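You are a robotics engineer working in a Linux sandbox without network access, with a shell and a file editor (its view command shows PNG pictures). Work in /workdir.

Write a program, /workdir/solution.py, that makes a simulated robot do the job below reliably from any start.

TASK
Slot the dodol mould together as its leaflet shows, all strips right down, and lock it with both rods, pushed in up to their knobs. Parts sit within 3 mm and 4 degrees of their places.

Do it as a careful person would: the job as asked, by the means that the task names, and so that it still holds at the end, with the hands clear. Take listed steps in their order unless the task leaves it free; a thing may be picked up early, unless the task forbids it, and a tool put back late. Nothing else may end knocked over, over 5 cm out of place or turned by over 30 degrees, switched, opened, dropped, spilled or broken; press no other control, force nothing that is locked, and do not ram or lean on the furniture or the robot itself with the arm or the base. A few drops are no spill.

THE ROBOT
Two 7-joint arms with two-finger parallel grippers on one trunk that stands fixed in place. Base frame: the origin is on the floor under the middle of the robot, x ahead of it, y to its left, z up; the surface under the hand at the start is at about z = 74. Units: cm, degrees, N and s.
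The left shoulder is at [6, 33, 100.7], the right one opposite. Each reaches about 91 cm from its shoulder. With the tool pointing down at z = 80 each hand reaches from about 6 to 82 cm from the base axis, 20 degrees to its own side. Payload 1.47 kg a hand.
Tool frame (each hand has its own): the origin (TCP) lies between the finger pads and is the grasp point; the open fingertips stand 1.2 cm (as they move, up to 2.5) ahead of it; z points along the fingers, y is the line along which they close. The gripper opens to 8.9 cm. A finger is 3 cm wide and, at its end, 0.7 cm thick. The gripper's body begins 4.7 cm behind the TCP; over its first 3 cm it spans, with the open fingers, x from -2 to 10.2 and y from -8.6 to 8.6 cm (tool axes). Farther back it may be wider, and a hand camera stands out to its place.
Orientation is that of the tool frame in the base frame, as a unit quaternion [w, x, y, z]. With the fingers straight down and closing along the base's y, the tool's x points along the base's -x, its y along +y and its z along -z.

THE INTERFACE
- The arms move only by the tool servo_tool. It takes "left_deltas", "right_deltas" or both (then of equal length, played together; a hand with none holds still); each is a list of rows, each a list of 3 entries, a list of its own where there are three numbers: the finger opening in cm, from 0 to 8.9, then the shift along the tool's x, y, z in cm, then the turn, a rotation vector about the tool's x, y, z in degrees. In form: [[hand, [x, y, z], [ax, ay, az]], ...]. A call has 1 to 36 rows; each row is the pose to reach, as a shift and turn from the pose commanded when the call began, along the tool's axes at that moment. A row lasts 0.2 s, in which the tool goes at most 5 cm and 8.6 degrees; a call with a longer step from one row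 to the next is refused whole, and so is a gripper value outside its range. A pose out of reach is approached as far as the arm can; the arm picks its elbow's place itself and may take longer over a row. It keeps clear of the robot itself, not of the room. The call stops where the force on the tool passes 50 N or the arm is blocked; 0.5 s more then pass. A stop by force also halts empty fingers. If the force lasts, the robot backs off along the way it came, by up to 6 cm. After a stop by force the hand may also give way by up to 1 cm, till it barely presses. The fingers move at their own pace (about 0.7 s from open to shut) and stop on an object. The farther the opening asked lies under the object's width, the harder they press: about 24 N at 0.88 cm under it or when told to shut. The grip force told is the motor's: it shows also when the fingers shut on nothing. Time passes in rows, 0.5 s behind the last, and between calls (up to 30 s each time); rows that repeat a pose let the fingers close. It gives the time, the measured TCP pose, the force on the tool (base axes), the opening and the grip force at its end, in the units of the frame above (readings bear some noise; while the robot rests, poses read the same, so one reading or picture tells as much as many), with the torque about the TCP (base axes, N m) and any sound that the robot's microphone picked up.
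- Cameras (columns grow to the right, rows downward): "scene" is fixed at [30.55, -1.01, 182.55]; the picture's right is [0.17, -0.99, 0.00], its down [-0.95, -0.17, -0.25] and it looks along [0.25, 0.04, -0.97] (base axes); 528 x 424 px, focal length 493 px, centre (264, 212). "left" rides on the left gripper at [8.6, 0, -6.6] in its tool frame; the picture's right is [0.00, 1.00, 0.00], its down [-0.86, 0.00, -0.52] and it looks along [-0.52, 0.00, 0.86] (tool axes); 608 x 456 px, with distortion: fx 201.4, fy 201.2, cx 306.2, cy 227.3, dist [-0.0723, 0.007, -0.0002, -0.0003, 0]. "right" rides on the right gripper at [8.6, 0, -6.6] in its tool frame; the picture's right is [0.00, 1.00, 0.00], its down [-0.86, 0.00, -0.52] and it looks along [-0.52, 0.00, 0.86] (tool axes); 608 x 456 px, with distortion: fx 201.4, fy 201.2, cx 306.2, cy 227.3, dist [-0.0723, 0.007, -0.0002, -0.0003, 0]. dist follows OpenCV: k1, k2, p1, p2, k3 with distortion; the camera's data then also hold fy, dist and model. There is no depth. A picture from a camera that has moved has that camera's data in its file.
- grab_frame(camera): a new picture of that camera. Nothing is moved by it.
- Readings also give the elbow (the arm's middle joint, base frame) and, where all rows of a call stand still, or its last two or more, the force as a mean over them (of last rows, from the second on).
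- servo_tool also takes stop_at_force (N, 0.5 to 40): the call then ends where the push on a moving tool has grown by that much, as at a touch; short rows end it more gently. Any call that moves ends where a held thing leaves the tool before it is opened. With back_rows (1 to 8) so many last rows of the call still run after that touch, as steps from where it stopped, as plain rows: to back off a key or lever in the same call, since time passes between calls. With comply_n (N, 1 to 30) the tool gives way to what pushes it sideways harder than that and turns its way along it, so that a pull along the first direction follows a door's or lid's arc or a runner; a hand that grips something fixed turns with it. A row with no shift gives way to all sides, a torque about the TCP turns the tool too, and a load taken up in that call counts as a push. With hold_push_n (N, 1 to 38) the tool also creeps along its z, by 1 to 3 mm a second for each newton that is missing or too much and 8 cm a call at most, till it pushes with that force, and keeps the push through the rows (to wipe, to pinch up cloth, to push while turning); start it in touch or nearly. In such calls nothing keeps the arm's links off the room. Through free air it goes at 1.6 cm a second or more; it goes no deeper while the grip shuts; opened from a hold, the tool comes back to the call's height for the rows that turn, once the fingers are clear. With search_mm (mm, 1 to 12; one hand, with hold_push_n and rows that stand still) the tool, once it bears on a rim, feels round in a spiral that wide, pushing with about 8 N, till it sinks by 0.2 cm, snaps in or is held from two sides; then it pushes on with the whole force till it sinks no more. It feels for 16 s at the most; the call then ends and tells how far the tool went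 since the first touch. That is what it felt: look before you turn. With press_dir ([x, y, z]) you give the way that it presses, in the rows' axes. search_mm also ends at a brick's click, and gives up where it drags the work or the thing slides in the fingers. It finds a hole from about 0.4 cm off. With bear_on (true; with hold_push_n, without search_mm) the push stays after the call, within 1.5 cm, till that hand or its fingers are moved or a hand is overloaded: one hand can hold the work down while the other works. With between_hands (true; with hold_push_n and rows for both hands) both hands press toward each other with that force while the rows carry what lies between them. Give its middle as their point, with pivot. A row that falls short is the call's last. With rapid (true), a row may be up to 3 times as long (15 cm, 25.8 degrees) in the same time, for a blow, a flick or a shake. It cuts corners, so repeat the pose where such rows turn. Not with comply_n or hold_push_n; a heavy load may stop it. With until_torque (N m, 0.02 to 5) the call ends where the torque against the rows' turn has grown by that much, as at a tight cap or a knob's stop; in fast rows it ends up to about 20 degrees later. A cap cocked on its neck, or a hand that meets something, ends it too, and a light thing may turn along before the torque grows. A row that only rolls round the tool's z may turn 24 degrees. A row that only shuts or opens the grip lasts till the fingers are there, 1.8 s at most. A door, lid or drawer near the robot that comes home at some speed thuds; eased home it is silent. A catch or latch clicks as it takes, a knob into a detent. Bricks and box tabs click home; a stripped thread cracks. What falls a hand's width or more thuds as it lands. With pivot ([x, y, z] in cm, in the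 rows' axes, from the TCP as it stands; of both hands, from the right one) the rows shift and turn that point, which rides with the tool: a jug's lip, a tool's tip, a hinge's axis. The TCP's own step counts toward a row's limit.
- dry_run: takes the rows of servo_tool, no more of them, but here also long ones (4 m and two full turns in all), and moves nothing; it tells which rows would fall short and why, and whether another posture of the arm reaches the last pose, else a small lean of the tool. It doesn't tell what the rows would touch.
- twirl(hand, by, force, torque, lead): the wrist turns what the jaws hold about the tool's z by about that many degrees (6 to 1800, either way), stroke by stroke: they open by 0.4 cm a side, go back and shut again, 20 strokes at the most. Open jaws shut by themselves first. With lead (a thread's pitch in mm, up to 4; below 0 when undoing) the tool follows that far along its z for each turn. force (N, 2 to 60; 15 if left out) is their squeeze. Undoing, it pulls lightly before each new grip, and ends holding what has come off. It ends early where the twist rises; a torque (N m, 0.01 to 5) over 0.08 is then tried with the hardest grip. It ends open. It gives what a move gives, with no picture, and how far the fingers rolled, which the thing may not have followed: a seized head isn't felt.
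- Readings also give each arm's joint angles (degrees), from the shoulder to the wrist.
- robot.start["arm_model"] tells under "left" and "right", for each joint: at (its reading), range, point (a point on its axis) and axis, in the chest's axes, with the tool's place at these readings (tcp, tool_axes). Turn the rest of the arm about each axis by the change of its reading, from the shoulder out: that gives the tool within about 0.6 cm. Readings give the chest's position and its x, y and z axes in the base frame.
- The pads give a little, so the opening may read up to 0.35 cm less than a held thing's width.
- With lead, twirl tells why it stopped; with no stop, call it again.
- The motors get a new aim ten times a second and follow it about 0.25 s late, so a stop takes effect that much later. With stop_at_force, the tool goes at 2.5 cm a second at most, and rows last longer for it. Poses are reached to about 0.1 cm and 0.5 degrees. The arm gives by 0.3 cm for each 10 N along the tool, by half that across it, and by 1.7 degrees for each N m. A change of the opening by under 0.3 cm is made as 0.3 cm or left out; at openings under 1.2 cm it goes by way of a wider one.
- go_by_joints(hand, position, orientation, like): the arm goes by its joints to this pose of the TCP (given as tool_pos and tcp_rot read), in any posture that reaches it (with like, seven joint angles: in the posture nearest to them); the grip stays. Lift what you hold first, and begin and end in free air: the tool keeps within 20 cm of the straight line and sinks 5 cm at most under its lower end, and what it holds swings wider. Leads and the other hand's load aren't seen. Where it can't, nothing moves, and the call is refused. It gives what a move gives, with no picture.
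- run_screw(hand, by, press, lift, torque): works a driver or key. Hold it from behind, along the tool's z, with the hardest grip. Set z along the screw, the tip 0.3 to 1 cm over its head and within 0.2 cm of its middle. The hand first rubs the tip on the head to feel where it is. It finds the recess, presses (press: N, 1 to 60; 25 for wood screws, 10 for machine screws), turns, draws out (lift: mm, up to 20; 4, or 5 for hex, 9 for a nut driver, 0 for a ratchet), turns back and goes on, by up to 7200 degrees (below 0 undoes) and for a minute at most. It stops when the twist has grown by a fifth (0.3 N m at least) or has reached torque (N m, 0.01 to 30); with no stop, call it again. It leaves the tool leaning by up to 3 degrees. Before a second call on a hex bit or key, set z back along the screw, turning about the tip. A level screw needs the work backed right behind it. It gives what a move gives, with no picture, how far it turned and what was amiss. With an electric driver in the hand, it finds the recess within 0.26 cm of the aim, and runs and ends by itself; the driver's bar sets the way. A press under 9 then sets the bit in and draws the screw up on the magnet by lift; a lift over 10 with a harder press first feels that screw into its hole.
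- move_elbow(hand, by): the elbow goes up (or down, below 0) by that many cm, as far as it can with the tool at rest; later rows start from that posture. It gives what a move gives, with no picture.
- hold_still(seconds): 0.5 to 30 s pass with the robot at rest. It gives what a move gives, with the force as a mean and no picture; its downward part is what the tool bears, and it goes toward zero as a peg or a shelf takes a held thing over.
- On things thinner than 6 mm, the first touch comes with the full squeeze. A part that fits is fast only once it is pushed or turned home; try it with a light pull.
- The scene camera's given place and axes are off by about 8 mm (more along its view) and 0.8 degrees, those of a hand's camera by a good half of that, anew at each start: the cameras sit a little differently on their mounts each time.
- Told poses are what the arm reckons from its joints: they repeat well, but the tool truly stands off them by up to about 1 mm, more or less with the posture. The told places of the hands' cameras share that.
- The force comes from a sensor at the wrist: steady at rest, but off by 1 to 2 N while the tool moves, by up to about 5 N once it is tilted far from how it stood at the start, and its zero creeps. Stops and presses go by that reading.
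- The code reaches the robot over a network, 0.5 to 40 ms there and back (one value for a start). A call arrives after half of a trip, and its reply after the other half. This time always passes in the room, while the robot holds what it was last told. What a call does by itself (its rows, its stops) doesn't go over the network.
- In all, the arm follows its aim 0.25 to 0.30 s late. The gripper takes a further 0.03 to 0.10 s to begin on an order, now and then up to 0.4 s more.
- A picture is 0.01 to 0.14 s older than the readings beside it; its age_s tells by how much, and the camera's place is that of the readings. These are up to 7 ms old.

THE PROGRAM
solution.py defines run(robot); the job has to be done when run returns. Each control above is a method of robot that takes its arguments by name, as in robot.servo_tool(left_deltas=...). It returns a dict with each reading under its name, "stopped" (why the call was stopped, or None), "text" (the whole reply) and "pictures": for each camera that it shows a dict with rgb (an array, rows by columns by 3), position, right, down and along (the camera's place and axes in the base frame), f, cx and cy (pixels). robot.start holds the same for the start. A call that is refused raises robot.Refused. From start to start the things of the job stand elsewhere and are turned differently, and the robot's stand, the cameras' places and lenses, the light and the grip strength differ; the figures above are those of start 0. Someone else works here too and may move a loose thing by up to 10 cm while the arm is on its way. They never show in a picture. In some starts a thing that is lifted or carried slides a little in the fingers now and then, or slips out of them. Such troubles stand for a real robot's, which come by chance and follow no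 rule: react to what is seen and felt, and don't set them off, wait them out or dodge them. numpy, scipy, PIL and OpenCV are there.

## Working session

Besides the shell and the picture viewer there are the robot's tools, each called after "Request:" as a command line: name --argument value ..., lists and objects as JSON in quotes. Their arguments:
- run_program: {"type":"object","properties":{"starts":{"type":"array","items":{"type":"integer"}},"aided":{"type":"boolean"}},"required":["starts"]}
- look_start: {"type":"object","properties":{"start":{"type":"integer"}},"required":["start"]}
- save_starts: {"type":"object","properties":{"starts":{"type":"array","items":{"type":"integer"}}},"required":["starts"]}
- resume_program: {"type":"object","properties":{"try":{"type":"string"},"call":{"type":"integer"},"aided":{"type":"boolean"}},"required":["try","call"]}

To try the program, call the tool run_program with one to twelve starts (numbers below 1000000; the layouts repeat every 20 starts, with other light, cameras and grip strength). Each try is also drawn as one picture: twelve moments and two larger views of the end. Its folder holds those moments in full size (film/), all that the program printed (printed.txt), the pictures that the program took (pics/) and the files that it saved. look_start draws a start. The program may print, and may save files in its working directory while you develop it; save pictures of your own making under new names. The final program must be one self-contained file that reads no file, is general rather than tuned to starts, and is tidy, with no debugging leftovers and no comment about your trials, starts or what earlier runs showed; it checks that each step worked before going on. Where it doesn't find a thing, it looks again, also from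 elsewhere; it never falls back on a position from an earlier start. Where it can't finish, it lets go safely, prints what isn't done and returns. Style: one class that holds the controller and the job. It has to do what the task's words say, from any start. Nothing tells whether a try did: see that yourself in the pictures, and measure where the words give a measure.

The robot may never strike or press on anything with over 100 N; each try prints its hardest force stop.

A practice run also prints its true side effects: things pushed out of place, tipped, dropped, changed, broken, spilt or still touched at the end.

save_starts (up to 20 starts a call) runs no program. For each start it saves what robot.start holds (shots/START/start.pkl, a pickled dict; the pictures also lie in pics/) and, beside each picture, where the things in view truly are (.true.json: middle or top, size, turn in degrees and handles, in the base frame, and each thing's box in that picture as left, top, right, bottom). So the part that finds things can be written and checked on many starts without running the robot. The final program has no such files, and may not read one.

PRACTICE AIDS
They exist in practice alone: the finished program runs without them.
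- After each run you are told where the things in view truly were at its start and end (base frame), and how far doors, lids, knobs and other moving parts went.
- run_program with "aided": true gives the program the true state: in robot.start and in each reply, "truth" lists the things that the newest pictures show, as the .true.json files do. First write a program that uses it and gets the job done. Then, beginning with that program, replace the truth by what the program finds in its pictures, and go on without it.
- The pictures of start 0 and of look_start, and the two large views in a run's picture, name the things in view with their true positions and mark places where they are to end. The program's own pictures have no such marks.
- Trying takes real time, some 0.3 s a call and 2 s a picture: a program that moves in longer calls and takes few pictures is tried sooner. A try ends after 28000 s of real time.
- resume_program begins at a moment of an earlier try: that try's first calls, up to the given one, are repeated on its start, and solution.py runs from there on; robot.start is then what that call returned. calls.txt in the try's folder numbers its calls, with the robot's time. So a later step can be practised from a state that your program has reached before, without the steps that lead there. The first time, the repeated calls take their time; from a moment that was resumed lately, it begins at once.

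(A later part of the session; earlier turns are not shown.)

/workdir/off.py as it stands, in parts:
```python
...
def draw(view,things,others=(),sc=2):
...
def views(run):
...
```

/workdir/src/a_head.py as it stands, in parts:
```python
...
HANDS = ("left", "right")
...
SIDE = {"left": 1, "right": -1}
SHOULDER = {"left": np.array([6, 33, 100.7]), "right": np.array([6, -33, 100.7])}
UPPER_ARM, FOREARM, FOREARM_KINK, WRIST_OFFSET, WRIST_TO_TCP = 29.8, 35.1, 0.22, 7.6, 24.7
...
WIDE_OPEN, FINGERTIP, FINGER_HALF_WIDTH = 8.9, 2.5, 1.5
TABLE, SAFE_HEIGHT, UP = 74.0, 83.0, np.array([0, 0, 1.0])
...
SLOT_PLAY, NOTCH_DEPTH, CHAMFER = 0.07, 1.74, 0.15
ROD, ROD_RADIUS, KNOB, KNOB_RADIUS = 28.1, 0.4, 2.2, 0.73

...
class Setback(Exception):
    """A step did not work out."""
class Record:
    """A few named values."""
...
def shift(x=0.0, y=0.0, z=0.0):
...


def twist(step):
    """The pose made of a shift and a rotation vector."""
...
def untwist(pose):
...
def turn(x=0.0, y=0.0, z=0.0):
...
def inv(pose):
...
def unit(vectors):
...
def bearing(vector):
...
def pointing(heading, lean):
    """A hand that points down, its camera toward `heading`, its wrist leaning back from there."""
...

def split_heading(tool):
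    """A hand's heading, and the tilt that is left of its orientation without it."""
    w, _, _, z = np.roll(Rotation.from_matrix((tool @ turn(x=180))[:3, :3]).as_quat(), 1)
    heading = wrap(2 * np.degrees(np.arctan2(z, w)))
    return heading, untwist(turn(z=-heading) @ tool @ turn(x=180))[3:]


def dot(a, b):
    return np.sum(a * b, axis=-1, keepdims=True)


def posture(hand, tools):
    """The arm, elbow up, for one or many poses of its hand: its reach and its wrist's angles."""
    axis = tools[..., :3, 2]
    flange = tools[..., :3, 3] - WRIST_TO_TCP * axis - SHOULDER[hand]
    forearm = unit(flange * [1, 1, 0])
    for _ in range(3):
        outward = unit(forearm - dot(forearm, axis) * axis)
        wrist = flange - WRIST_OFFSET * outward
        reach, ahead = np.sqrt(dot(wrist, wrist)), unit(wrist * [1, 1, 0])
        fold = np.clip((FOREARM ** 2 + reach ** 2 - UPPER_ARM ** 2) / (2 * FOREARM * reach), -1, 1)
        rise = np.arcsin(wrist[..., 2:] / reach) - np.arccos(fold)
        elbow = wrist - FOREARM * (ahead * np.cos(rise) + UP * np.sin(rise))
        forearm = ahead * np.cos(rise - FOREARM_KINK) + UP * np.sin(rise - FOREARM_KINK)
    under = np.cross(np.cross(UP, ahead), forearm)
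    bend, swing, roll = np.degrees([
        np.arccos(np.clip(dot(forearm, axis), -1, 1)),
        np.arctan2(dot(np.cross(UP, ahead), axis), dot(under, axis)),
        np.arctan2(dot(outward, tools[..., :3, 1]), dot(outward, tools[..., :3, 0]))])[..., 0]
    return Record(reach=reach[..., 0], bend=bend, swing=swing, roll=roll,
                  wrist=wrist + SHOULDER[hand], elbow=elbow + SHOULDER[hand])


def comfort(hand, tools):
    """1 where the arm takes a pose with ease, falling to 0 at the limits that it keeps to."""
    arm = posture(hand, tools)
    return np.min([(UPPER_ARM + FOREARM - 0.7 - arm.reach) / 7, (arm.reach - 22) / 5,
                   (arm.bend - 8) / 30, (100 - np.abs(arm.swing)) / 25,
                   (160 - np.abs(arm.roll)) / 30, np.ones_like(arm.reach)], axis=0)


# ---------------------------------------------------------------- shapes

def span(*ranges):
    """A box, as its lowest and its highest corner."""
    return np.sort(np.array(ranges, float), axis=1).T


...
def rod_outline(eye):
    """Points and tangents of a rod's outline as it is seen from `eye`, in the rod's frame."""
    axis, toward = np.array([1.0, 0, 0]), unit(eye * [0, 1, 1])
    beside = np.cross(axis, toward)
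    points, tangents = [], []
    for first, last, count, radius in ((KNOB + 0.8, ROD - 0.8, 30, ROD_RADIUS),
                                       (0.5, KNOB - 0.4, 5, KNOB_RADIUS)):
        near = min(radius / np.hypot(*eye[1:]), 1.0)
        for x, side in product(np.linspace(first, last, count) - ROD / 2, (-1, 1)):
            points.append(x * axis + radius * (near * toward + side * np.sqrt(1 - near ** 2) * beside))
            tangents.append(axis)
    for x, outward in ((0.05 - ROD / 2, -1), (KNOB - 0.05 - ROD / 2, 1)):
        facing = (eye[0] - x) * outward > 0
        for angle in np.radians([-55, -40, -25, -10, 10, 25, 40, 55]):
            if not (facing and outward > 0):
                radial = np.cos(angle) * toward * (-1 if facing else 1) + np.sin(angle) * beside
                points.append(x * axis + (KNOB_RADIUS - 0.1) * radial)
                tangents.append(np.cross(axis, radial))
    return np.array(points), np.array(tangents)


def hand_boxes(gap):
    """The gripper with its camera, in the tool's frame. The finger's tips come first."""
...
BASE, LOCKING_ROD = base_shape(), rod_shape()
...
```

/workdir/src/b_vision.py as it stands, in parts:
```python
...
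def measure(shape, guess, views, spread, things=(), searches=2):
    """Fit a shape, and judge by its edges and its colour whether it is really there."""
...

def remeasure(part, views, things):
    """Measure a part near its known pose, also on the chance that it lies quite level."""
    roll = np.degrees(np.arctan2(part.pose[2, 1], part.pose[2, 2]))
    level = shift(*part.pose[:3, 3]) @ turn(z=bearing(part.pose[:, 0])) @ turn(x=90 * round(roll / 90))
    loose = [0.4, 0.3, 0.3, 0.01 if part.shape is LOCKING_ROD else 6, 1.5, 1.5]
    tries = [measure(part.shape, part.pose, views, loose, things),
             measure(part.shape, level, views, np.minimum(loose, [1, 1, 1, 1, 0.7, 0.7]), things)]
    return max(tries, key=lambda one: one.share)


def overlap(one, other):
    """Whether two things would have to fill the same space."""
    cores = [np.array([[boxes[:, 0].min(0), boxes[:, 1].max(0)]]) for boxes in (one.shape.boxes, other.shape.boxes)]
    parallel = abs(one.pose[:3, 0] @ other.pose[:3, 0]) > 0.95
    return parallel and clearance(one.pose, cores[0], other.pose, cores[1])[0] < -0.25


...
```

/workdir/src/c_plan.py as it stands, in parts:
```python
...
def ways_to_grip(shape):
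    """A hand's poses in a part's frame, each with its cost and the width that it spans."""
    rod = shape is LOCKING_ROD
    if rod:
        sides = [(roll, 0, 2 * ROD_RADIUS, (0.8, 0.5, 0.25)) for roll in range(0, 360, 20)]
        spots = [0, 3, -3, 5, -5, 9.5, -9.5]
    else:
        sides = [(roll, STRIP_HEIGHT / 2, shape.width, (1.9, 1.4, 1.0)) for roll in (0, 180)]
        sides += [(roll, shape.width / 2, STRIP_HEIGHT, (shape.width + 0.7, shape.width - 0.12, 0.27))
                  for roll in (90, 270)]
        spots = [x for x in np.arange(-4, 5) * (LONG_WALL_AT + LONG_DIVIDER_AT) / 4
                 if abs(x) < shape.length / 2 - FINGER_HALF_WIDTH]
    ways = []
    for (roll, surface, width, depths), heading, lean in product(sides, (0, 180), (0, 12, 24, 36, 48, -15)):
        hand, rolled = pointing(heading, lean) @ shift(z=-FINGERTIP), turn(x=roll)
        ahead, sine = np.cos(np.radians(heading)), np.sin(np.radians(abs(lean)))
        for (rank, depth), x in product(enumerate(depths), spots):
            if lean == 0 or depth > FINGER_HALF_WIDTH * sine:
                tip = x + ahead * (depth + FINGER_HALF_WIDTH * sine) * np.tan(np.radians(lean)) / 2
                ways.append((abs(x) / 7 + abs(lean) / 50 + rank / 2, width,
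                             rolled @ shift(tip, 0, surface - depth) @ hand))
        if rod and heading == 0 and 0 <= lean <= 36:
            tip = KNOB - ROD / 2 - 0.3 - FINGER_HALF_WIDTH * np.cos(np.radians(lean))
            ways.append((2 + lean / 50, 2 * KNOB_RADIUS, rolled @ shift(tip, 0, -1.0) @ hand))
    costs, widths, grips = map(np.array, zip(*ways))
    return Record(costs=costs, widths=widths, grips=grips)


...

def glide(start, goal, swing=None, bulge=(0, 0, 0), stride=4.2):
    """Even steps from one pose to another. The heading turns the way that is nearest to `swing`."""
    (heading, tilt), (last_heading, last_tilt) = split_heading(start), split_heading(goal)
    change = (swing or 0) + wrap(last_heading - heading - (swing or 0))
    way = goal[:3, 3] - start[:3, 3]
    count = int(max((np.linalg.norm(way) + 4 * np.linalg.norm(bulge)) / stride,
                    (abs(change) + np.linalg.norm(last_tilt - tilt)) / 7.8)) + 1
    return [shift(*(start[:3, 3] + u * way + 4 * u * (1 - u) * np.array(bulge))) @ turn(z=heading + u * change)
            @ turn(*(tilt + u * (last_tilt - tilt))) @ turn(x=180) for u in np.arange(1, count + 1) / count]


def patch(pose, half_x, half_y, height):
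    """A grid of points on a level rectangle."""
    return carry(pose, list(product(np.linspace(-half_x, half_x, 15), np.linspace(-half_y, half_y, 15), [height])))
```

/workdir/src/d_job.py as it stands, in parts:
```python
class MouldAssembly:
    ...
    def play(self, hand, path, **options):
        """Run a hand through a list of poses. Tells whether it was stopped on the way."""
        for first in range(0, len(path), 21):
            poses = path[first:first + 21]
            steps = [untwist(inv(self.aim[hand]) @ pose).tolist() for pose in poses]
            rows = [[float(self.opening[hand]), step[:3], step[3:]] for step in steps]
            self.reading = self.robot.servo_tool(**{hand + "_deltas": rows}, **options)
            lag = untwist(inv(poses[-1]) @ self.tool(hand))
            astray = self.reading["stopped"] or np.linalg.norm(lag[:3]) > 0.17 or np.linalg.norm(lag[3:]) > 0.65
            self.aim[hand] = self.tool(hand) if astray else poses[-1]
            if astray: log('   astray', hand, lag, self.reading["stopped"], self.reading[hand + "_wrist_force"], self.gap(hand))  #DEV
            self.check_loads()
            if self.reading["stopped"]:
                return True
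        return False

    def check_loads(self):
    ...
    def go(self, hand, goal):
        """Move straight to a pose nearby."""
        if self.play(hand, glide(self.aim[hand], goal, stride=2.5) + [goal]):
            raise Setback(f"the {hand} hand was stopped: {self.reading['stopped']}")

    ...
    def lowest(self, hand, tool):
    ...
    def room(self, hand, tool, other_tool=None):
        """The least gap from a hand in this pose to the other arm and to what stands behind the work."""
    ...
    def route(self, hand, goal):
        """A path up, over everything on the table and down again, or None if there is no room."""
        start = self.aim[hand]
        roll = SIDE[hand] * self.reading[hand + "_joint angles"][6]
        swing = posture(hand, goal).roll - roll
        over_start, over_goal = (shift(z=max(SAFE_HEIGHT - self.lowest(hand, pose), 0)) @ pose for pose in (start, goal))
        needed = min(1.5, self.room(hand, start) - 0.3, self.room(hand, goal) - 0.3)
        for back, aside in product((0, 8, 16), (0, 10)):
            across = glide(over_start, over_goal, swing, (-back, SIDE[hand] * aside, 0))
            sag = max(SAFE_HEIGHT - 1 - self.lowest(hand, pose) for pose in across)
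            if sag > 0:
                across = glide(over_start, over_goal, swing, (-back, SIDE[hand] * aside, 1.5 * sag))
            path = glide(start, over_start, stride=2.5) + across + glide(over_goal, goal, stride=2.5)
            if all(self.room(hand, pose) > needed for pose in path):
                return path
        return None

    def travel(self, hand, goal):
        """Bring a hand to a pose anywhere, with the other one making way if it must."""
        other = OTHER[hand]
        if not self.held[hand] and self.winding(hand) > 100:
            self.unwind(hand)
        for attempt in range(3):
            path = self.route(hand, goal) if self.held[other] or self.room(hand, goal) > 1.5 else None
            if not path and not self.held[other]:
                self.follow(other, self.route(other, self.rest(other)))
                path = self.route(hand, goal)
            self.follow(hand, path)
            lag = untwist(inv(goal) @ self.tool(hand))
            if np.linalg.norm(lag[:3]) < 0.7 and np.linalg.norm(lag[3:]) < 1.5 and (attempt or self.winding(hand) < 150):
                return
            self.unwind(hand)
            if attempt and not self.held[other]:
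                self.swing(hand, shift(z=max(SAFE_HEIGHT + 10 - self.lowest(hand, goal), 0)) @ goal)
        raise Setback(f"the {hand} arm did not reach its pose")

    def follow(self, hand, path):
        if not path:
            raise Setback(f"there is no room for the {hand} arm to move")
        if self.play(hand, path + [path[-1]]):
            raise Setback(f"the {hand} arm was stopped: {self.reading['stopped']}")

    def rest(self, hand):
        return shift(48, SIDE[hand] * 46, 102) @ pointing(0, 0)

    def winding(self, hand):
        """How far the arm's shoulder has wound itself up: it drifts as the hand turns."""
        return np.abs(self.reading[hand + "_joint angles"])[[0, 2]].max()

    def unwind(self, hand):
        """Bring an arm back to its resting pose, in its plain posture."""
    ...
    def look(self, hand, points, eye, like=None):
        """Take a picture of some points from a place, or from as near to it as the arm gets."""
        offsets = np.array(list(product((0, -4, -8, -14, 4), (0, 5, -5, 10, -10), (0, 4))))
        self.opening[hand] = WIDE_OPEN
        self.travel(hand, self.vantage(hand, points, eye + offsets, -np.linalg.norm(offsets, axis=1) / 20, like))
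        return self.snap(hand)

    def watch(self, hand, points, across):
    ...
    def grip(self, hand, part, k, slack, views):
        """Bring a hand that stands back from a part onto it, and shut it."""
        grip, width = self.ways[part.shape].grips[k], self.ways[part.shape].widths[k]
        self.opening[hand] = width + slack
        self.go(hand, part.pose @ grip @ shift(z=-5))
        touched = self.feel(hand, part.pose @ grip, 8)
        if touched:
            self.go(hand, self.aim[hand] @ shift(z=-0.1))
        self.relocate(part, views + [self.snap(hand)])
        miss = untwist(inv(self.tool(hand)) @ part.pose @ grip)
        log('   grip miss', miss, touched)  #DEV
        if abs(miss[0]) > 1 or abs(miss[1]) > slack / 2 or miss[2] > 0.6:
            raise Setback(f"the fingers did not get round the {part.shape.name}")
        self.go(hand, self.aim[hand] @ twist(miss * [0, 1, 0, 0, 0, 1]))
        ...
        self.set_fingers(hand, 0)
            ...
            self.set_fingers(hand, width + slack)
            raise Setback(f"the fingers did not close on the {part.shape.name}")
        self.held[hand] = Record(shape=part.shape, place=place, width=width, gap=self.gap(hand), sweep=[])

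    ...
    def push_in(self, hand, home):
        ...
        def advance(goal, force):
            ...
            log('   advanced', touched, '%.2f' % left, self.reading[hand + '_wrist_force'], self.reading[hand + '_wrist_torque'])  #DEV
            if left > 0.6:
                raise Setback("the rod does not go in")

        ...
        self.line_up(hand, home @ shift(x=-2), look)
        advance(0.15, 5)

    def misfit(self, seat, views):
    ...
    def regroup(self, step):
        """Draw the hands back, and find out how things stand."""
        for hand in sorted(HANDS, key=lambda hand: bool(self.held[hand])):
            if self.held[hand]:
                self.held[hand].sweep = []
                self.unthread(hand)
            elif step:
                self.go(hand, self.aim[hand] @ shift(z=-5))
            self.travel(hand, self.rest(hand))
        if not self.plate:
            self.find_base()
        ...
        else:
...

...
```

```bash
cd /workdir && python3 - <<'E'
p='/workdir/src/a_head.py'; s=open(p).read()
s=s.replace("ROD, ROD_RADIUS, KNOB, KNOB_RADIUS = 28.1, 0.4, 2.2, 0.73","ROD, ROD_RADIUS, KNOB, KNOB_RADIUS = 28.1, 0.385, 2.2, 0.75")
a=s.index('def split_heading(tool):'); b=s.index('# ---------------------------------------------------------------- shapes')
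s=s[:a]+'''def dot(a, b):
    return np.sum(a * b, axis=-1, keepdims=True)


def forearm_frame(wrist):
    """For a wrist's place from its shoulder, elbow up: the elbow, and the forearm's three axes."""
    reach, ahead = np.sqrt(dot(wrist, wrist)), unit(wrist * [1, 1, 0])
    fold = np.clip((FOREARM ** 2 + reach ** 2 - UPPER_ARM ** 2) / (2 * FOREARM * reach), -1, 1)
    rise = np.arcsin(wrist[..., 2:] / reach) - np.arccos(fold)
    along, beside = ahead * np.cos(rise - FOREARM_KINK) + UP * np.sin(rise - FOREARM_KINK), np.cross(UP, ahead)
    return wrist - FOREARM * (ahead * np.cos(rise) + UP * np.sin(rise)), along, beside, np.cross(beside, along)


def posture(hand, tools):
    """The arm, elbow up, for one or many poses of its hand: its reach and its wrist's angles."""
    axis = tools[..., :3, 2]
    flange = tools[..., :3, 3] - WRIST_TO_TCP * axis - SHOULDER[hand]
    along = unit(flange * [1, 1, 0])
    for _ in range(4):
        outward = unit(along - dot(along, axis) * axis)
        wrist = flange - WRIST_OFFSET * outward
        elbow, along, beside, under = forearm_frame(wrist)
    bend, swing, roll = np.degrees([
        np.arccos(np.clip(dot(along, axis), -1, 1)), np.arctan2(dot(beside, axis), dot(under, axis)),
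        np.arctan2(dot(outward, tools[..., :3, 1]), dot(outward, tools[..., :3, 0]))])[..., 0]
    return Record(reach=np.linalg.norm(wrist, axis=-1), bend=bend, swing=swing, roll=roll,
                  wrist=wrist + SHOULDER[hand], elbow=elbow + SHOULDER[hand])


def tool_pose(hand, wrist, bend, swing, roll):
    """The hand's pose for a posture of its arm."""
    _, along, beside, under = forearm_frame(wrist - SHOULDER[hand])
    pose = shift(*wrist)
    pose[:3, :3] = np.column_stack([-under, -beside, along])
    return pose @ turn(z=swing) @ turn(y=-bend) @ shift(WRIST_OFFSET, 0, WRIST_TO_TCP) @ turn(z=-roll)


def comfort(hand, tools):
    """Near 1 where the arm takes a pose with ease, falling to 0 at the limits that it keeps to."""
    arm = posture(hand, tools)
    return np.min([(UPPER_ARM + FOREARM - 0.7 - arm.reach) / 7, (arm.reach - 22) / 5, (arm.bend - 8) / 30,
                   (100 - np.abs(arm.swing)) / 35, (150 - np.abs(arm.roll)) / 40,
                   np.ones_like(arm.reach)], axis=0) * (1 - np.abs(arm.roll) / 600)


'''+s[b:]
s=s.replace('''    return np.array(points), np.array(tangents)


def hand_boxes''','''    points += [ROD / 2 * axis + aside * beside for aside in (-0.08, 0, 0.08)]
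    return np.array(points), np.array(tangents + [beside] * 3)


def hand_boxes''')
open(p,'w').write(s)

p='/workdir/src/b_vision.py'; s=open(p).read()
a=s.index('def remeasure'); b=s.index('def overlap')
s=s[:a]+'''def remeasure(part, views, things):
    """Measure a part near its known pose; a strip also on the chance that it lies quite level."""
    if part.shape is LOCKING_ROD:
        upright = 0.15 if len(views) < 4 else 1
        spread = 0.3 * np.where(np.abs(part.pose[2, :3]) > 0.7, upright, 1)
        return measure(part.shape, part.pose, views, [*spread, 0.01, upright, 1], things)
    roll = np.degrees(np.arctan2(part.pose[2, 1], part.pose[2, 2]))
    level = shift(*part.pose[:3, 3]) @ turn(z=bearing(part.pose[:, 0])) @ turn(x=90 * round(roll / 90))
    tries = [measure(part.shape, part.pose, views, [0.4, 0.3, 0.3, 6, 1.5, 1.5], things),
             measure(part.shape, level, views, [0.4, 0.3, 0.3, 1, 0.7, 0.7], things)]
    return max(tries, key=lambda one: one.share)


'''+s[b:]
open(p,'w').write(s)

p='/workdir/src/c_plan.py'; s=open(p).read()
a=s.index('def glide('); b=s.index('def patch(')
s=s[:a]+'''def glide(start, goal, stride=2.5):
    """Even steps on the straight way from one pose to another."""
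    way = untwist(inv(start) @ goal)
    count = int(max(np.linalg.norm(way[:3]) / stride, np.linalg.norm(way[3:]) / 8)) + 1
    return [start @ twist(way * share) for share in np.arange(1, count + 1) / count]


def sweep(hand, start, goal, bulge):
    """Steps from one pose to another, in which the wrist's angles change evenly and its way bulges."""
    first, last = (np.r_[arm.wrist, arm.bend, arm.swing, arm.roll] for arm in (posture(hand, start), posture(hand, goal)))
    count, path = int(np.abs((last - first) / [3.5, 3.5, 3.5, 6, 6, 7]).max() + np.linalg.norm(bulge)) + 1, [start]
    for share in np.arange(1, count) / count:
        state = first + share * (last - first)
        path += glide(path[-1], tool_pose(hand, state[:3] + 4 * share * (1 - share) * np.array(bulge), *state[3:]), 4.6)
    return path[1:] + glide(path[-1], goal, 4.6)


'''+s[b:]
s=s.replace("ways.append((2 + lean / 50, 2 * KNOB_RADIUS, rolled @ shift(tip, 0, -1.0) @ hand))","ways += [(2 + lean / 50 + rank, 2 * KNOB_RADIUS, rolled @ shift(tip, 0, -depth) @ hand)\n                     for rank, depth in enumerate((1.1, 0.6))]")
open(p,'w').write(s)

p='/workdir/src/d_job.py'; s=open(p).read()
s=s.replace('''            if self.reading["stopped"]:
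                return True
        return False
''','''            if self.reading["stopped"] or np.linalg.norm(lag[3:]) > 3 or np.linalg.norm(lag[:3]) > 1:
                return True
        return False
''')
s=s.replace('"""Run a hand through a list of poses. Tells whether it was stopped on the way."""','"""Run a hand through a list of poses. Tells whether it was stopped or fell short on the way."""')
s=s.replace('''            steps = [untwist(inv(self.aim[hand]) @ pose).tolist() for pose in poses]''','''            if first:
                poses = glide(self.aim[hand], poses[0], 4.6) + poses[1:]
            steps = [untwist(inv(self.aim[hand]) @ pose).tolist() for pose in poses]''')
s=s.replace("glide(self.aim[hand], goal, stride=2.5) + [goal]","glide(self.aim[hand], goal) + [goal]")
a=s.index('        roll = SIDE[hand] * self.reading'); b=s.index('    def travel(self')
s=s[:a]+'''        over_start, over_goal = (shift(z=max(SAFE_HEIGHT - self.lowest(hand, pose), 0)) @ pose for pose in (start, goal))
        needed = min(1.5, self.room(hand, start) - 0.3, self.room(hand, goal) - 0.3)
        for back, aside, up in sorted(product((0, 8, 16), (0, 10), (0, 8)), key=sum):
            for _ in range(3):
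                across = sweep(hand, over_start, over_goal, (-back, SIDE[hand] * aside, up))
                sag = max(SAFE_HEIGHT - 1 - self.lowest(hand, pose) for pose in across)
                if sag < 0:
                    break
                up += 1.3 * sag + 0.5
            path = glide(start, over_start) + across + glide(over_goal, goal)
            if sag < 0 and all(self.room(hand, pose) > needed for pose in path):
                return path
        return None

'''+s[b:]
s=s.replace('''        if self.play(hand, path + [path[-1]]):
            raise Setback(f"the {hand} arm was stopped: {self.reading['stopped']}")''','''        if self.play(hand, path + [path[-1]]) and self.reading["stopped"]:
            raise Setback(f"the {hand} arm was stopped: {self.reading['stopped']}")''')
s=s.replace('''        return shift(48, SIDE[hand] * 46, 102) @ pointing(0, 0)''','''        return shift(54, SIDE[hand] * 47, 98) @ pointing(-SIDE[hand] * 60 * bool(self.held[hand]), 0)''')
s=s.replace('''        """How far the arm's shoulder has wound itself up: it drifts as the hand turns."""
        return np.abs(self.reading[hand + "_joint angles"])[[0, 2]].max()''','''        """How far an arm has wound itself up: its joints drift against each other as the hand turns."""
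        return np.abs(np.take(self.reading[hand + "_joint angles"], [0, 2, 4]) * [1, 1, 0.85]).max()''')
s=s.replace("if not self.held[hand] and self.winding(hand) > 100:","if not self.held[hand] and self.winding(hand) > 90:")
s=s.replace('''        self.opening[hand] = WIDE_OPEN
        self.travel(hand, shift(z=4) @ part.pose''','''        self.opening[hand] = WIDE_OPEN
        if self.winding(hand) > 65:
            self.unwind(hand)
        self.travel(hand, shift(z=4) @ part.pose''')
s=s.replace('''            elif step:
                self.go(hand, self.aim[hand] @ shift(z=-5))
            self.travel(hand, self.rest(hand))
''','''            else:
                self.play(hand, glide(self.aim[hand], self.aim[hand] @ shift(z=-4)))
            self.travel(hand, self.rest(hand))
''')
s=s.replace('''        for hand in sorted(HANDS, key=lambda hand: bool(self.held[hand])):
            if self.held[hand]:''','''        for hand in sorted(HANDS, key=lambda hand: bool(self.held[hand])):
            if not step:
                self.swing(hand, self.rest(hand))
            elif self.held[hand]:''')
s=s.replace("        advance(0.15, 5)\n","        advance(0.45, 5)\n").replace("            if left > 0.6:","            if left > 1:")
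s=s.replace(".sweep",".next_poses").replace("sweep=[]","next_poses=[]")
open(p,'w').write(s)
E
cat > t11.py <<'E'
from off import *
rng=np.random.default_rng(0)
for h in HANDS:
    for _ in range(8):
        T=shift(rng.uniform(45,72),SIDE[h]*rng.uniform(-10,45),86)@pointing(rng.uniform(-180,180),rng.uniform(0,45));a=posture(h,T)
        print(h,'%.2f %.0f'%(comfort(h,T),a.bend),untwist(inv(T)@tool_pose(h,a.wrist,a.bend,a.swing,a.roll)),len(sweep(h,shift(54,SIDE[h]*47,98)@pointing(0,0),T,(0,0,0))))
E
python3 t11.py; ./build.sh; grep -n 'PICK rod' -A1 runs/015_start5/log.txt; sed -n '295,302p' runs/015_start5/calls.txt
```

```text
left 0.21 61 [ 0. -0. -0.  0. -0.  0.] 36
left 0.42 23 [ 0.49 -0.1  -0.   -0.    0.   -3.8 ] 14
left 0.83 51 [ 0.  0.  0. -0. -0. -0.] 18
left -0.58 90 [ 0.  0. -0. -0. -0. -0.] 21
left 0.87 49 [ 0.01  0.   -0.   -0.   -0.    0.08] 12
left 0.43 69 [ 0.01  0.01  0.    0.    0.   -0.06] 21
left -0.71 126 [ 0.   -0.    0.    0.    0.    0.01] 42
left 0.84 51 [ 0.01  0.    0.    0.   -0.   -0.07] 16
right 0.53 24 [ 0.   -0.02 -0.    0.   -0.   -0.14] 8
right -0.30 73 [ 0.    0.    0.   -0.   -0.   -0.01] 22
right 0.78 32 [ 0.   -0.01  0.    0.   -0.   -0.04] 14
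right 0.56 59 [ 0.01 -0.01  0.   -0.   -0.    0.12] 20
right 0.59 50 [ 0.01  0.01 -0.   -0.   -0.   -0.08] 15
right -0.40 86 [ 0. -0.  0. -0. -0.  0.] 17
right 0.84 49 [ 0.   -0.    0.    0.   -0.    0.01] 17
right -0.52 106 [ 0.  0. -0. -0. -0. -0.] 48
1474 solution.py
358:564.0 PICK rod [56.76 32.46 75.65] left [  0.    0.    1.7 180.    0.    0. ]
359-569.4   pic 97 left call 301
295 561.4 s servo_tool
296 562.8 s servo_tool
297 564.0 s servo_tool
298 564.1 s grab_frame
299 564.1 s grab_frame
300 569.4 s servo_tool
301 569.4 s grab_frame
302 570.7 s servo_tool
```

Request:
resume_program --try "015_start5" --call 297 --aided true

```text
start 5: the program ran to its end; ended at 980 s after 194 calls; force stops 0; side effects: mould rod0 is still touched; picture: runs/016_start5/film.png
truly, at the start (base frame, cm): mould base middle [60.4, 13.4, 77.5], turned -84.0 degrees; long divider middle [55.6, 53.5, 76.9], turned 3.0 degrees; long mould wall middle [55.8, 49.0, 76.9], turned 3.0 degrees; long mould wall middle [56.0, 44.5, 76.9], turned 3.0 degrees; long divider middle [56.2, 40.5, 76.9], turned 3.0 degrees; short divider middle [58.3, -8.0, 76.9], turned 0.0 degrees; short mould wall middle [58.3, -12.6, 76.9], turned 0.0 degrees; short divider middle [58.4, -17.2, 76.9], turned 0.0 degrees; short mould wall middle [58.4, -21.8, 76.9], turned 0.0 degrees; short divider middle [58.4, -26.4, 76.9], turned 0.0 degrees; locking rod middle [56.5, 36.2, 75.6], turned -177.0 degrees; locking rod middle [56.7, 32.6, 75.6], turned -177.0 degrees; mould rod board middle [56.1, 43.0, 75.1], turned -87.0 degrees; mould strip board middle [58.4, -17.2, 75.1], turned -90.0 degrees
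truly, at the end (base frame, cm): mould base middle [60.4, 13.4, 77.5], turned -84.0 degrees; long divider middle [58.2, 13.2, 77.5], turned 96.0 degrees; long mould wall middle [67.4, 14.2, 77.5], turned 96.0 degrees; long mould wall middle [53.5, 12.8, 77.5], turned 96.0 degrees; long divider middle [62.7, 13.7, 77.5], turned 96.0 degrees; short divider middle [60.0, 17.9, 77.5], turned -174.0 degrees; short mould wall middle [59.5, 22.6, 77.5], turned -174.0 degrees; short divider middle [60.4, 13.4, 77.5], turned -174.0 degrees; short mould wall middle [61.3, 4.2, 77.5], turned 6.0 degrees; short divider middle [60.9, 9.0, 77.5], turned -174.0 degrees; locking rod middle [54.5, 6.6, 91.9], turned -45.0 degrees; locking rod middle [67.5, 13.0, 79.6], turned -84.0 degrees; mould strip board middle [58.4, -17.4, 75.1], turned -90.0 degrees; mould rod board middle [56.3, 43.1, 75.1], turned -87.0 degrees; mould leaflet middle [91.0, 15.0, 87.3], turned -95.0 degrees; blue syrup pan middle [79.0, 73.0, 77.7], turned 0.0 degrees
Setback: no long wall was found
Setback: no long wall was found
Setback: the fingers did not get round the rod
Setback: there is no room for the right arm to move
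Setback: there is no room for the right arm to move
Setback: there is no room for the right arm to move
```

```bash
cd /workdir; ls runs | tail -2; cat runs/016*/log.txt | grep -v -E ' pic |view' | cut -c1-170 | head -120
```

```text
015_start5
016_start5
606.3    astray right [ 0.08  0.02  0.17 -0.45 -0.3  -0.06] None [-0.1, -0.2, 0.5] 8.84
606.3 calibrated [60.44 13.41 74.01 -0.07  0.06  5.56] [array([ 0.2 ,  0.09, -0.78,  0.18,  0.27,  0.12]), array([ 0.13,  0.05,  0.34, -0.41, -0.33, -0.13])]
611.6    astray right [-0.09  0.    0.32  0.23 -0.11  0.11] None [0.3, 0.0, 0.7] 8.84
641.5    misfit 565 0.53 0.46 [ 0.02 -0.01  0.13  0.02  0.01  0.14]
641.5    misfit 599 0.53 0.52 [ 0.   -0.04  0.17  0.   -0.06  0.13]
641.5    misfit 477 0.53 0.94 [ 0.01 -0.03  0.04  0.01 -0.01  0.09]
641.5    misfit 538 0.51 0.94 [ 0.01 -0.06  0.02  0.01 -0.07  0.07]
641.5    misfit 328 0.53 0.68 [ 0.04  0.01  0.03  0.04 -0.    0.04]
641.5    misfit 271 0.61 0.55 [ 0.   -0.02  0.01  0.   -0.03  0.01]
641.5    misfit 413 0.58 1.00 [ 0.03 -0.03  0.04  0.03 -0.02  0.05]
641.5    misfit 419 0.55 1.00 [ 0.01 -0.01  0.03  0.01 -0.01  0.04]
641.5    misfit 377 0.57 1.00 [0.01 0.05 0.04 0.01 0.07 0.01]
641.5    misfit 297 0.37 0.00 [ 0.45  0.12 -0.35  0.45  0.13 -0.34]
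641.5    misfit 376 0.41 0.00 [ 0.04 -0.18 -0.2   0.04 -0.14 -0.36]
641.5   survey base [60.44 13.4  74.  ] yaw 5.6 tilt 0 share 0.00 
641.5   survey long divider [62.68 13.62 77.5 ] yaw 95.6 tilt 0 share 0.00 
641.5   survey long divider [58.2  13.18 77.5 ] yaw 95.6 tilt 0 share 0.00 
641.5   survey short wall [59.53 22.62 77.5 ] yaw 5.6 tilt 0 share 0.00 
641.5   survey short divider [60.   17.88 77.5 ] yaw 5.6 tilt 0 share 0.00 
641.5   survey short divider [60.44 13.4  77.5 ] yaw 5.6 tilt 0 share 0.00 
641.5   survey short divider [60.88  8.91 77.5 ] yaw 5.6 tilt 0 share 0.00 
641.5   survey rod [56.57 36.2  75.66] yaw 2.4 tilt 0 share 0.57 
641.5   survey rod [56.74 32.42 75.73] yaw 2.1 tilt 0 share 0.52 
641.5 SETBACK no long wall was found
691.4    misfit 359 0.64 0.63 [0.   0.04 0.14 0.   0.02 0.16]
691.4    misfit 448 0.66 0.44 [ 0.01 -0.03  0.16  0.01 -0.06  0.15]
691.4    misfit 236 0.73 0.56 [ 0.02 -0.    0.01  0.02 -0.03  0.02]
691.4    misfit 252 0.30 0.00 [ 0.01  0.17 -0.31  0.01  0.11 -0.38]
691.4    misfit 362 0.34 0.00 [-0.03 -0.03 -0.19 -0.03 -0.09 -0.38]
691.4   survey base [60.44 13.37 74.  ] yaw 5.6 tilt 0 share 0.00 
691.4   survey long wall [67.43 14.06 77.5 ] yaw 95.6 tilt 0 share 0.00 
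691.4   survey long divider [62.69 13.59 77.5 ] yaw 95.6 tilt 0 share 0.00 
691.4   survey long divider [58.2  13.15 77.5 ] yaw 95.6 tilt 0 share 0.00 
691.4   survey short wall [59.53 22.59 77.5 ] yaw 5.6 tilt 0 share 0.00 
691.4   survey short wall [61.35  4.14 77.5 ] yaw 5.6 tilt 0 share 0.00 
691.4   survey short divider [60.   17.86 77.5 ] yaw 5.6 tilt 0 share 0.00 
691.4   survey short divider [60.44 13.37 77.5 ] yaw 5.6 tilt 0 share 0.00 
691.4   survey short divider [60.89  8.88 77.5 ] yaw 5.6 tilt 0 share 0.00 
691.4   survey rod [56.56 36.18 75.62] yaw 2.4 tilt 0 share 0.55 
691.4   survey rod [56.72 32.44 75.66] yaw 2.3 tilt 0 share 0.55 
691.4 SETBACK no long wall was found
726.3 UNWIND right [97.4, -14.7, -107.9, 108.3, -14.7, 67.5, -5.5]
730.7    unwound [-5.3, 5.5, -11.2, 108.4, 0.8, 66.3, -16.8]
734.7    astray right [ 0.   -0.02 -0.34  0.11  0.06  0.01] None [0.1, 0.1, 0.8] 8.84
745.8    astray right [-0.1   0.06  0.17  0.22  0.25  0.22] None [0.1, 0.4, 0.6] 8.84
745.8    misfit 397 0.67 0.62 [ 0.02 -0.03  0.14  0.02 -0.07  0.14]
745.8    misfit 312 0.34 0.00 [ 0.36  0.11 -0.31  0.36  0.09 -0.32]
745.8    misfit 336 0.41 0.00 [ 0.24 -0.28 -0.08  0.24 -0.16 -0.3 ]
745.8   survey base [60.45 13.41 74.  ] yaw 5.6 tilt 0 share 0.00 
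745.8   survey long wall [67.44 14.09 77.5 ] yaw 95.6 tilt 0 share 0.00 
745.8   survey long wall [53.46 12.72 77.5 ] yaw 95.6 tilt 0 share 0.00 
745.8   survey long divider [62.69 13.63 77.5 ] yaw 95.6 tilt 0 share 0.00 
745.8   survey long divider [58.2  13.18 77.5 ] yaw 95.6 tilt 0 share 0.00 
745.8   survey short wall [59.54 22.63 77.5 ] yaw 5.6 tilt 0 share 0.00 
745.8   survey short wall [61.36  4.18 77.5 ] yaw 5.6 tilt 0 share 0.00 
745.8   survey short divider [60.01 17.89 77.5 ] yaw 5.6 tilt 0 share 0.00 
745.8   survey short divider [60.45 13.41 77.5 ] yaw 5.6 tilt 0 share 0.00 
745.8   survey short divider [60.89  8.92 77.5 ] yaw 5.6 tilt 0 share 0.00 
745.8   survey rod [56.79 32.44 75.74] yaw 2.2 tilt 0 share 0.56 
745.8   survey rod [56.56 36.18 75.7 ] yaw 2.2 tilt 0 share 0.55 
745.8 PICK rod [56.79 32.44 75.74] right [-14.54   0.     1.68 176.07  -0.    37.42]
758.9    astray right [-0.18  0.05  0.12 -0.11 -0.08 -0.05] None [0.1, 0.3, 0.6] 8.84
758.9    relocate rod 60 0.61 1.00 [-0.09 -0.05 -0.01  0.   -0.01  0.8 ]
764.2    astray right [ 0.21 -0.12 -0.31  0.2   0.25 -0.13] None [-1.5, -0.9, 5.5] 3.08
764.2    relocate rod 108 0.63 1.00 [-0.   -0.02 -0.01 -0.   -0.03 -0.71]
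764.2    grip miss [-0.22 -0.04  0.33 -0.49 -0.22  0.77] False
766.7    shut 1.48 [-0.2, -0.7, 6.2] [-0.16, 0.13, -0.01]
768.0    astray right [-0.13  0.08  0.33 -0.2   0.01  0.12] None [0.1, -0.1, 0.4] 1.48
768.0    lifted 1.48 [0.1, -0.1, 0.4] [0.02, 0.08, 0.01]
784.8    astray left [-0.18  0.12 -0.06 -0.35 -0.    0.02] None [0.7, 0.5, 0.0] 8.88
789.6    base 288 0.73 [ 0.02  0.06  0.02  0.01 -0.   -0.04]
789.6    sight 1 166 0.71 1.00 [ 0.15  0.07 -0.92 -0.    4.23 -0.09]
792.7 UNWIND left [100.6, 53.8, -58.5, 104.1, 10.5, 18.0, 56.0]
797.7    astray left [ 0.14  0.04 -0.27  0.57  0.11  0.11] None [0.6, 0.2, 0.0] 8.88
800.7    unwound [-8.2, 5.2, -8.4, 108.7, 1.1, 66.0, -16.9]
805.5    astray left [-0.3  -0.07  0.01  0.12 -0.23  0.3 ] None [1.1, 0.5, 1.3] 8.88
809.3    base 253 0.69 [ 0.02  0.01  0.01  0.01 -0.01  0.01]
809.3    sight 1 171 0.65 1.00 [-0.03 -0.07 -0.12  0.    0.5   0.17]
809.3    line up [-0.03 -0.03 -0.19  0.29  0.65  0.34]
815.8    base 254 0.71 [-0.03 -0.02  0.03  0.01 -0.01  0.04]
815.8    sight 1 169 0.66 1.00 [ 0.01  0.    0.02 -0.    0.01  0.03]
815.8    line up [ 0.01  0.08 -0.01  0.08  0.02  0.36]
842.2    advanced False 0.02 [0.3, 0.2, 0.6] [-0.12, 0.08, 0.03]
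848.0    base 499 0.61 [ 0.01 -0.01  0.06 -0.16  0.03 -0.05]
848.0    sight 1 152 0.81 1.00 [-0.08  0.09  0.32  0.   -1.89  0.31]
848.0    line up [-0.05  0.04  0.27  0.12 -1.79  0.22]
852.8    base 505 0.61 [ 0.   -0.    0.07 -0.21  0.03 -0.01]
852.8    sight 1 152 0.82 0.99 [ 0.04 -0.02  0.02 -0.   -0.13  0.01]
852.8    line up [ 0.01  0.02  0.02  0.22 -0.08  0.24]
855.6    astray right [-0.16  0.04 -0.07  0.3  -0.21 -0.1 ] None [-0.6, -2.8, 1.0] 1.48
855.6    advanced False 0.16 [-0.6, -2.8, 1.0] [-0.17, 0.09, 0.03]
858.2    astray right [ 0.15 -0.04  0.09 -0.12  0.08  0.14] None [-0.3, -0.4, 0.4] 2.27
859.4    base 270 0.60 [-0.01 -0.03  0.07 -0.16  0.01 -0.08]
859.4    misfit 128 0.84 1.00 [ 0.17 -0.03 -0.16  0.17  0.01  0.01]
859.4 PICK rod [56.56 36.18 75.7 ] right [-14.83   0.     1.42 171.19  -0.    55.62]
871.5    relocate rod 86 0.62 1.00 [-0.14  0.06 -0.02 -0.   -0.06  0.85]
876.7    astray right [ 0.22 -0.23 -0.64  0.03 -0.04  0.19] None [-3.8, -1.5, 7.3] 3.12
876.7    relocate rod 152 0.52 1.00 [ 0.18  0.03 -0.05 -0.   -0.09 -0.29]
876.7    grip miss [-0.13  0.13  0.8  -0.2   0.13  0.04] False
876.7 SETBACK the fingers did not get round the rod
880.6    astray right [-0.17  0.23  0.64 -0.    0.   -0.  ] None [-0.2, 0.1, 0.9] 3.08
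917.1    misfit 324 0.40 0.00 [-0.12 -0.16 -0.3  -0.12 -0.15 -0.34]
917.1   survey base [60.42 13.4  74.  ] yaw 5.6 tilt 0 share 0.00 
917.1   survey long wall [67.4  14.09 77.5 ] yaw 95.6 tilt 0 share 0.00 
917.1   survey long wall [53.43 12.72 77.5 ] yaw 95.6 tilt 0 share 0.00 
917.1   survey long divider [62.66 13.62 77.5 ] yaw 95.6 tilt 0 share 0.00 
917.1   survey long divider [58.17 13.18 77.5 ] yaw 95.6 tilt 0 share 0.00 
917.1   survey short wall [59.51 22.63 77.5 ] yaw 5.6 tilt 0 share 0.00 
917.1   survey short wall [61.32  4.18 77.5 ] yaw 5.6 tilt 0 share 0.00 
917.1   survey short divider [59.98 17.89 77.5 ] yaw 5.6 tilt 0 share 0.00 
917.1   survey short divider [60.42 13.4  77.5 ] yaw 5.6 tilt 0 share 0.00 
917.1   survey short divider [60.86  8.91 77.5 ] yaw 5.6 tilt 0 share 0.00 
917.1   survey rod [67.54 12.74 79.75] yaw 95.6 tilt 0 share 0.00 BAD [ 0.04 -0.26  0.15] tilt 0
917.1   survey rod [56.83 36.26 75.68] yaw 2.3 tilt 0 share 0.54 
917.1 PICK rod [56.83 36.26 75.68] left [  0.    0.    1.7 180.    0.    0. ]
926.8    relocate rod 81 0.68 1.00 [-0.01  0.1  -0.03  0.   -0.06  0.52]
932.1    relocate rod 127 0.64 0.99 [ 0.   -0.07 -0.02  0.   -0.01 -0.29]
932.1    grip miss [-0.01  0.07 -0.02  0.12  0.02  0.36] False
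934.4    shut 0.75 [0.4, 0.8, 0.3] [0.0, 0.03, 0.03]
935.6    lifted 0.75 [-0.1, -0.2, -0.1] [0.05, -0.02, 0.01]
```

```bash
cd /workdir && tail -12 runs/016*/log.txt | cut -c1-170; grep -B6 -A8 'advanced False 0.16' runs/016*/log.txt | grep pic; cat > t10.py <<'E'
from off import *
V=views('016_start5')
idx=[int(a) for a in sys.argv[1:]]
ims=[]
for i in idx:
    v=V[i];print(i,[t['centre'] for t in v.d['truth'] if t['name']=='locking rod'])
    ims.append(draw(v,v.held+[t for t in v.things if t.shape in (BASE,LOCKING_ROD)],v.things,sc=1))
while len(ims)%2: ims.append(ims[0]*0)
cv2.imwrite('tmp/a.png',np.vstack([np.hstack(ims[i:i+2]) for i in range(0,len(ims),2)]))
E
grep -E ' pic ' runs/016*/log.txt | awk '$1>780 && $1<860' 
```

```text
952.4   pic 63 left call 179
952.4    sight 1 70 0.75 0.96 [-0.   -0.08 -0.03 -0.    0.05 -0.43]
957.7   pic 64 right call 182
957.7    relocate rod 108 0.73 0.97 [ 0.01 -0.01  0.03  0.   -0.04  0.05]
957.7    grip miss [-0.   -0.13  0.01  0.38 -0.28  0.2 ] False
958.8    astray right [ 0.05  0.17  0.01 -0.17  0.   -0.17] None [0.2, -0.4, 0.6] 4.52
960.3    shut 1.48 [0.2, -0.3, 0.8] [-0.02, 0.07, 0.04]
962.9    handed 1.48 [0.0, -0.2, 0.5] [-0.02, 0.1, 0.02]
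970.0 SETBACK there is no room for the right arm to move
975.1 SETBACK there is no room for the right arm to move
980.2 SETBACK there is no room for the right arm to move
980.2 cpu 47
859.4   pic 48 left call 136
859.4   pic 49 right call 137
785.8   pic 33 left call 93
789.6   pic 34 left call 95
789.6   pic 35 right call 96
806.5   pic 36 left call 103
809.3   pic 37 left call 105
809.3   pic 38 right call 106
813.1   pic 39 left call 109
815.8   pic 40 left call 111
815.8   pic 41 right call 112
846.0   pic 42 left call 122
848.0   pic 43 left call 124
848.0   pic 44 right call 125
850.9   pic 45 left call 128
852.8   pic 46 left call 130
852.8   pic 47 right call 131
859.4   pic 48 left call 136
859.4   pic 49 right call 137
```

```bash
cd /workdir && wc -l src/*.py && cat build.sh
```

```text
  349 src/a_head.py
  308 src/b_vision.py
  116 src/c_plan.py
  661 src/d_job.py
   40 src/z_dev.py
 1474 total
#!/bin/sh
cd /workdir
if [ "$1" = final ]; then cat src/[a-y]_*.py | grep -v '#DEV$' > solution.py; else cat src/*.py > solution.py; fi
python3 -m py_compile solution.py && wc -l solution.py
```

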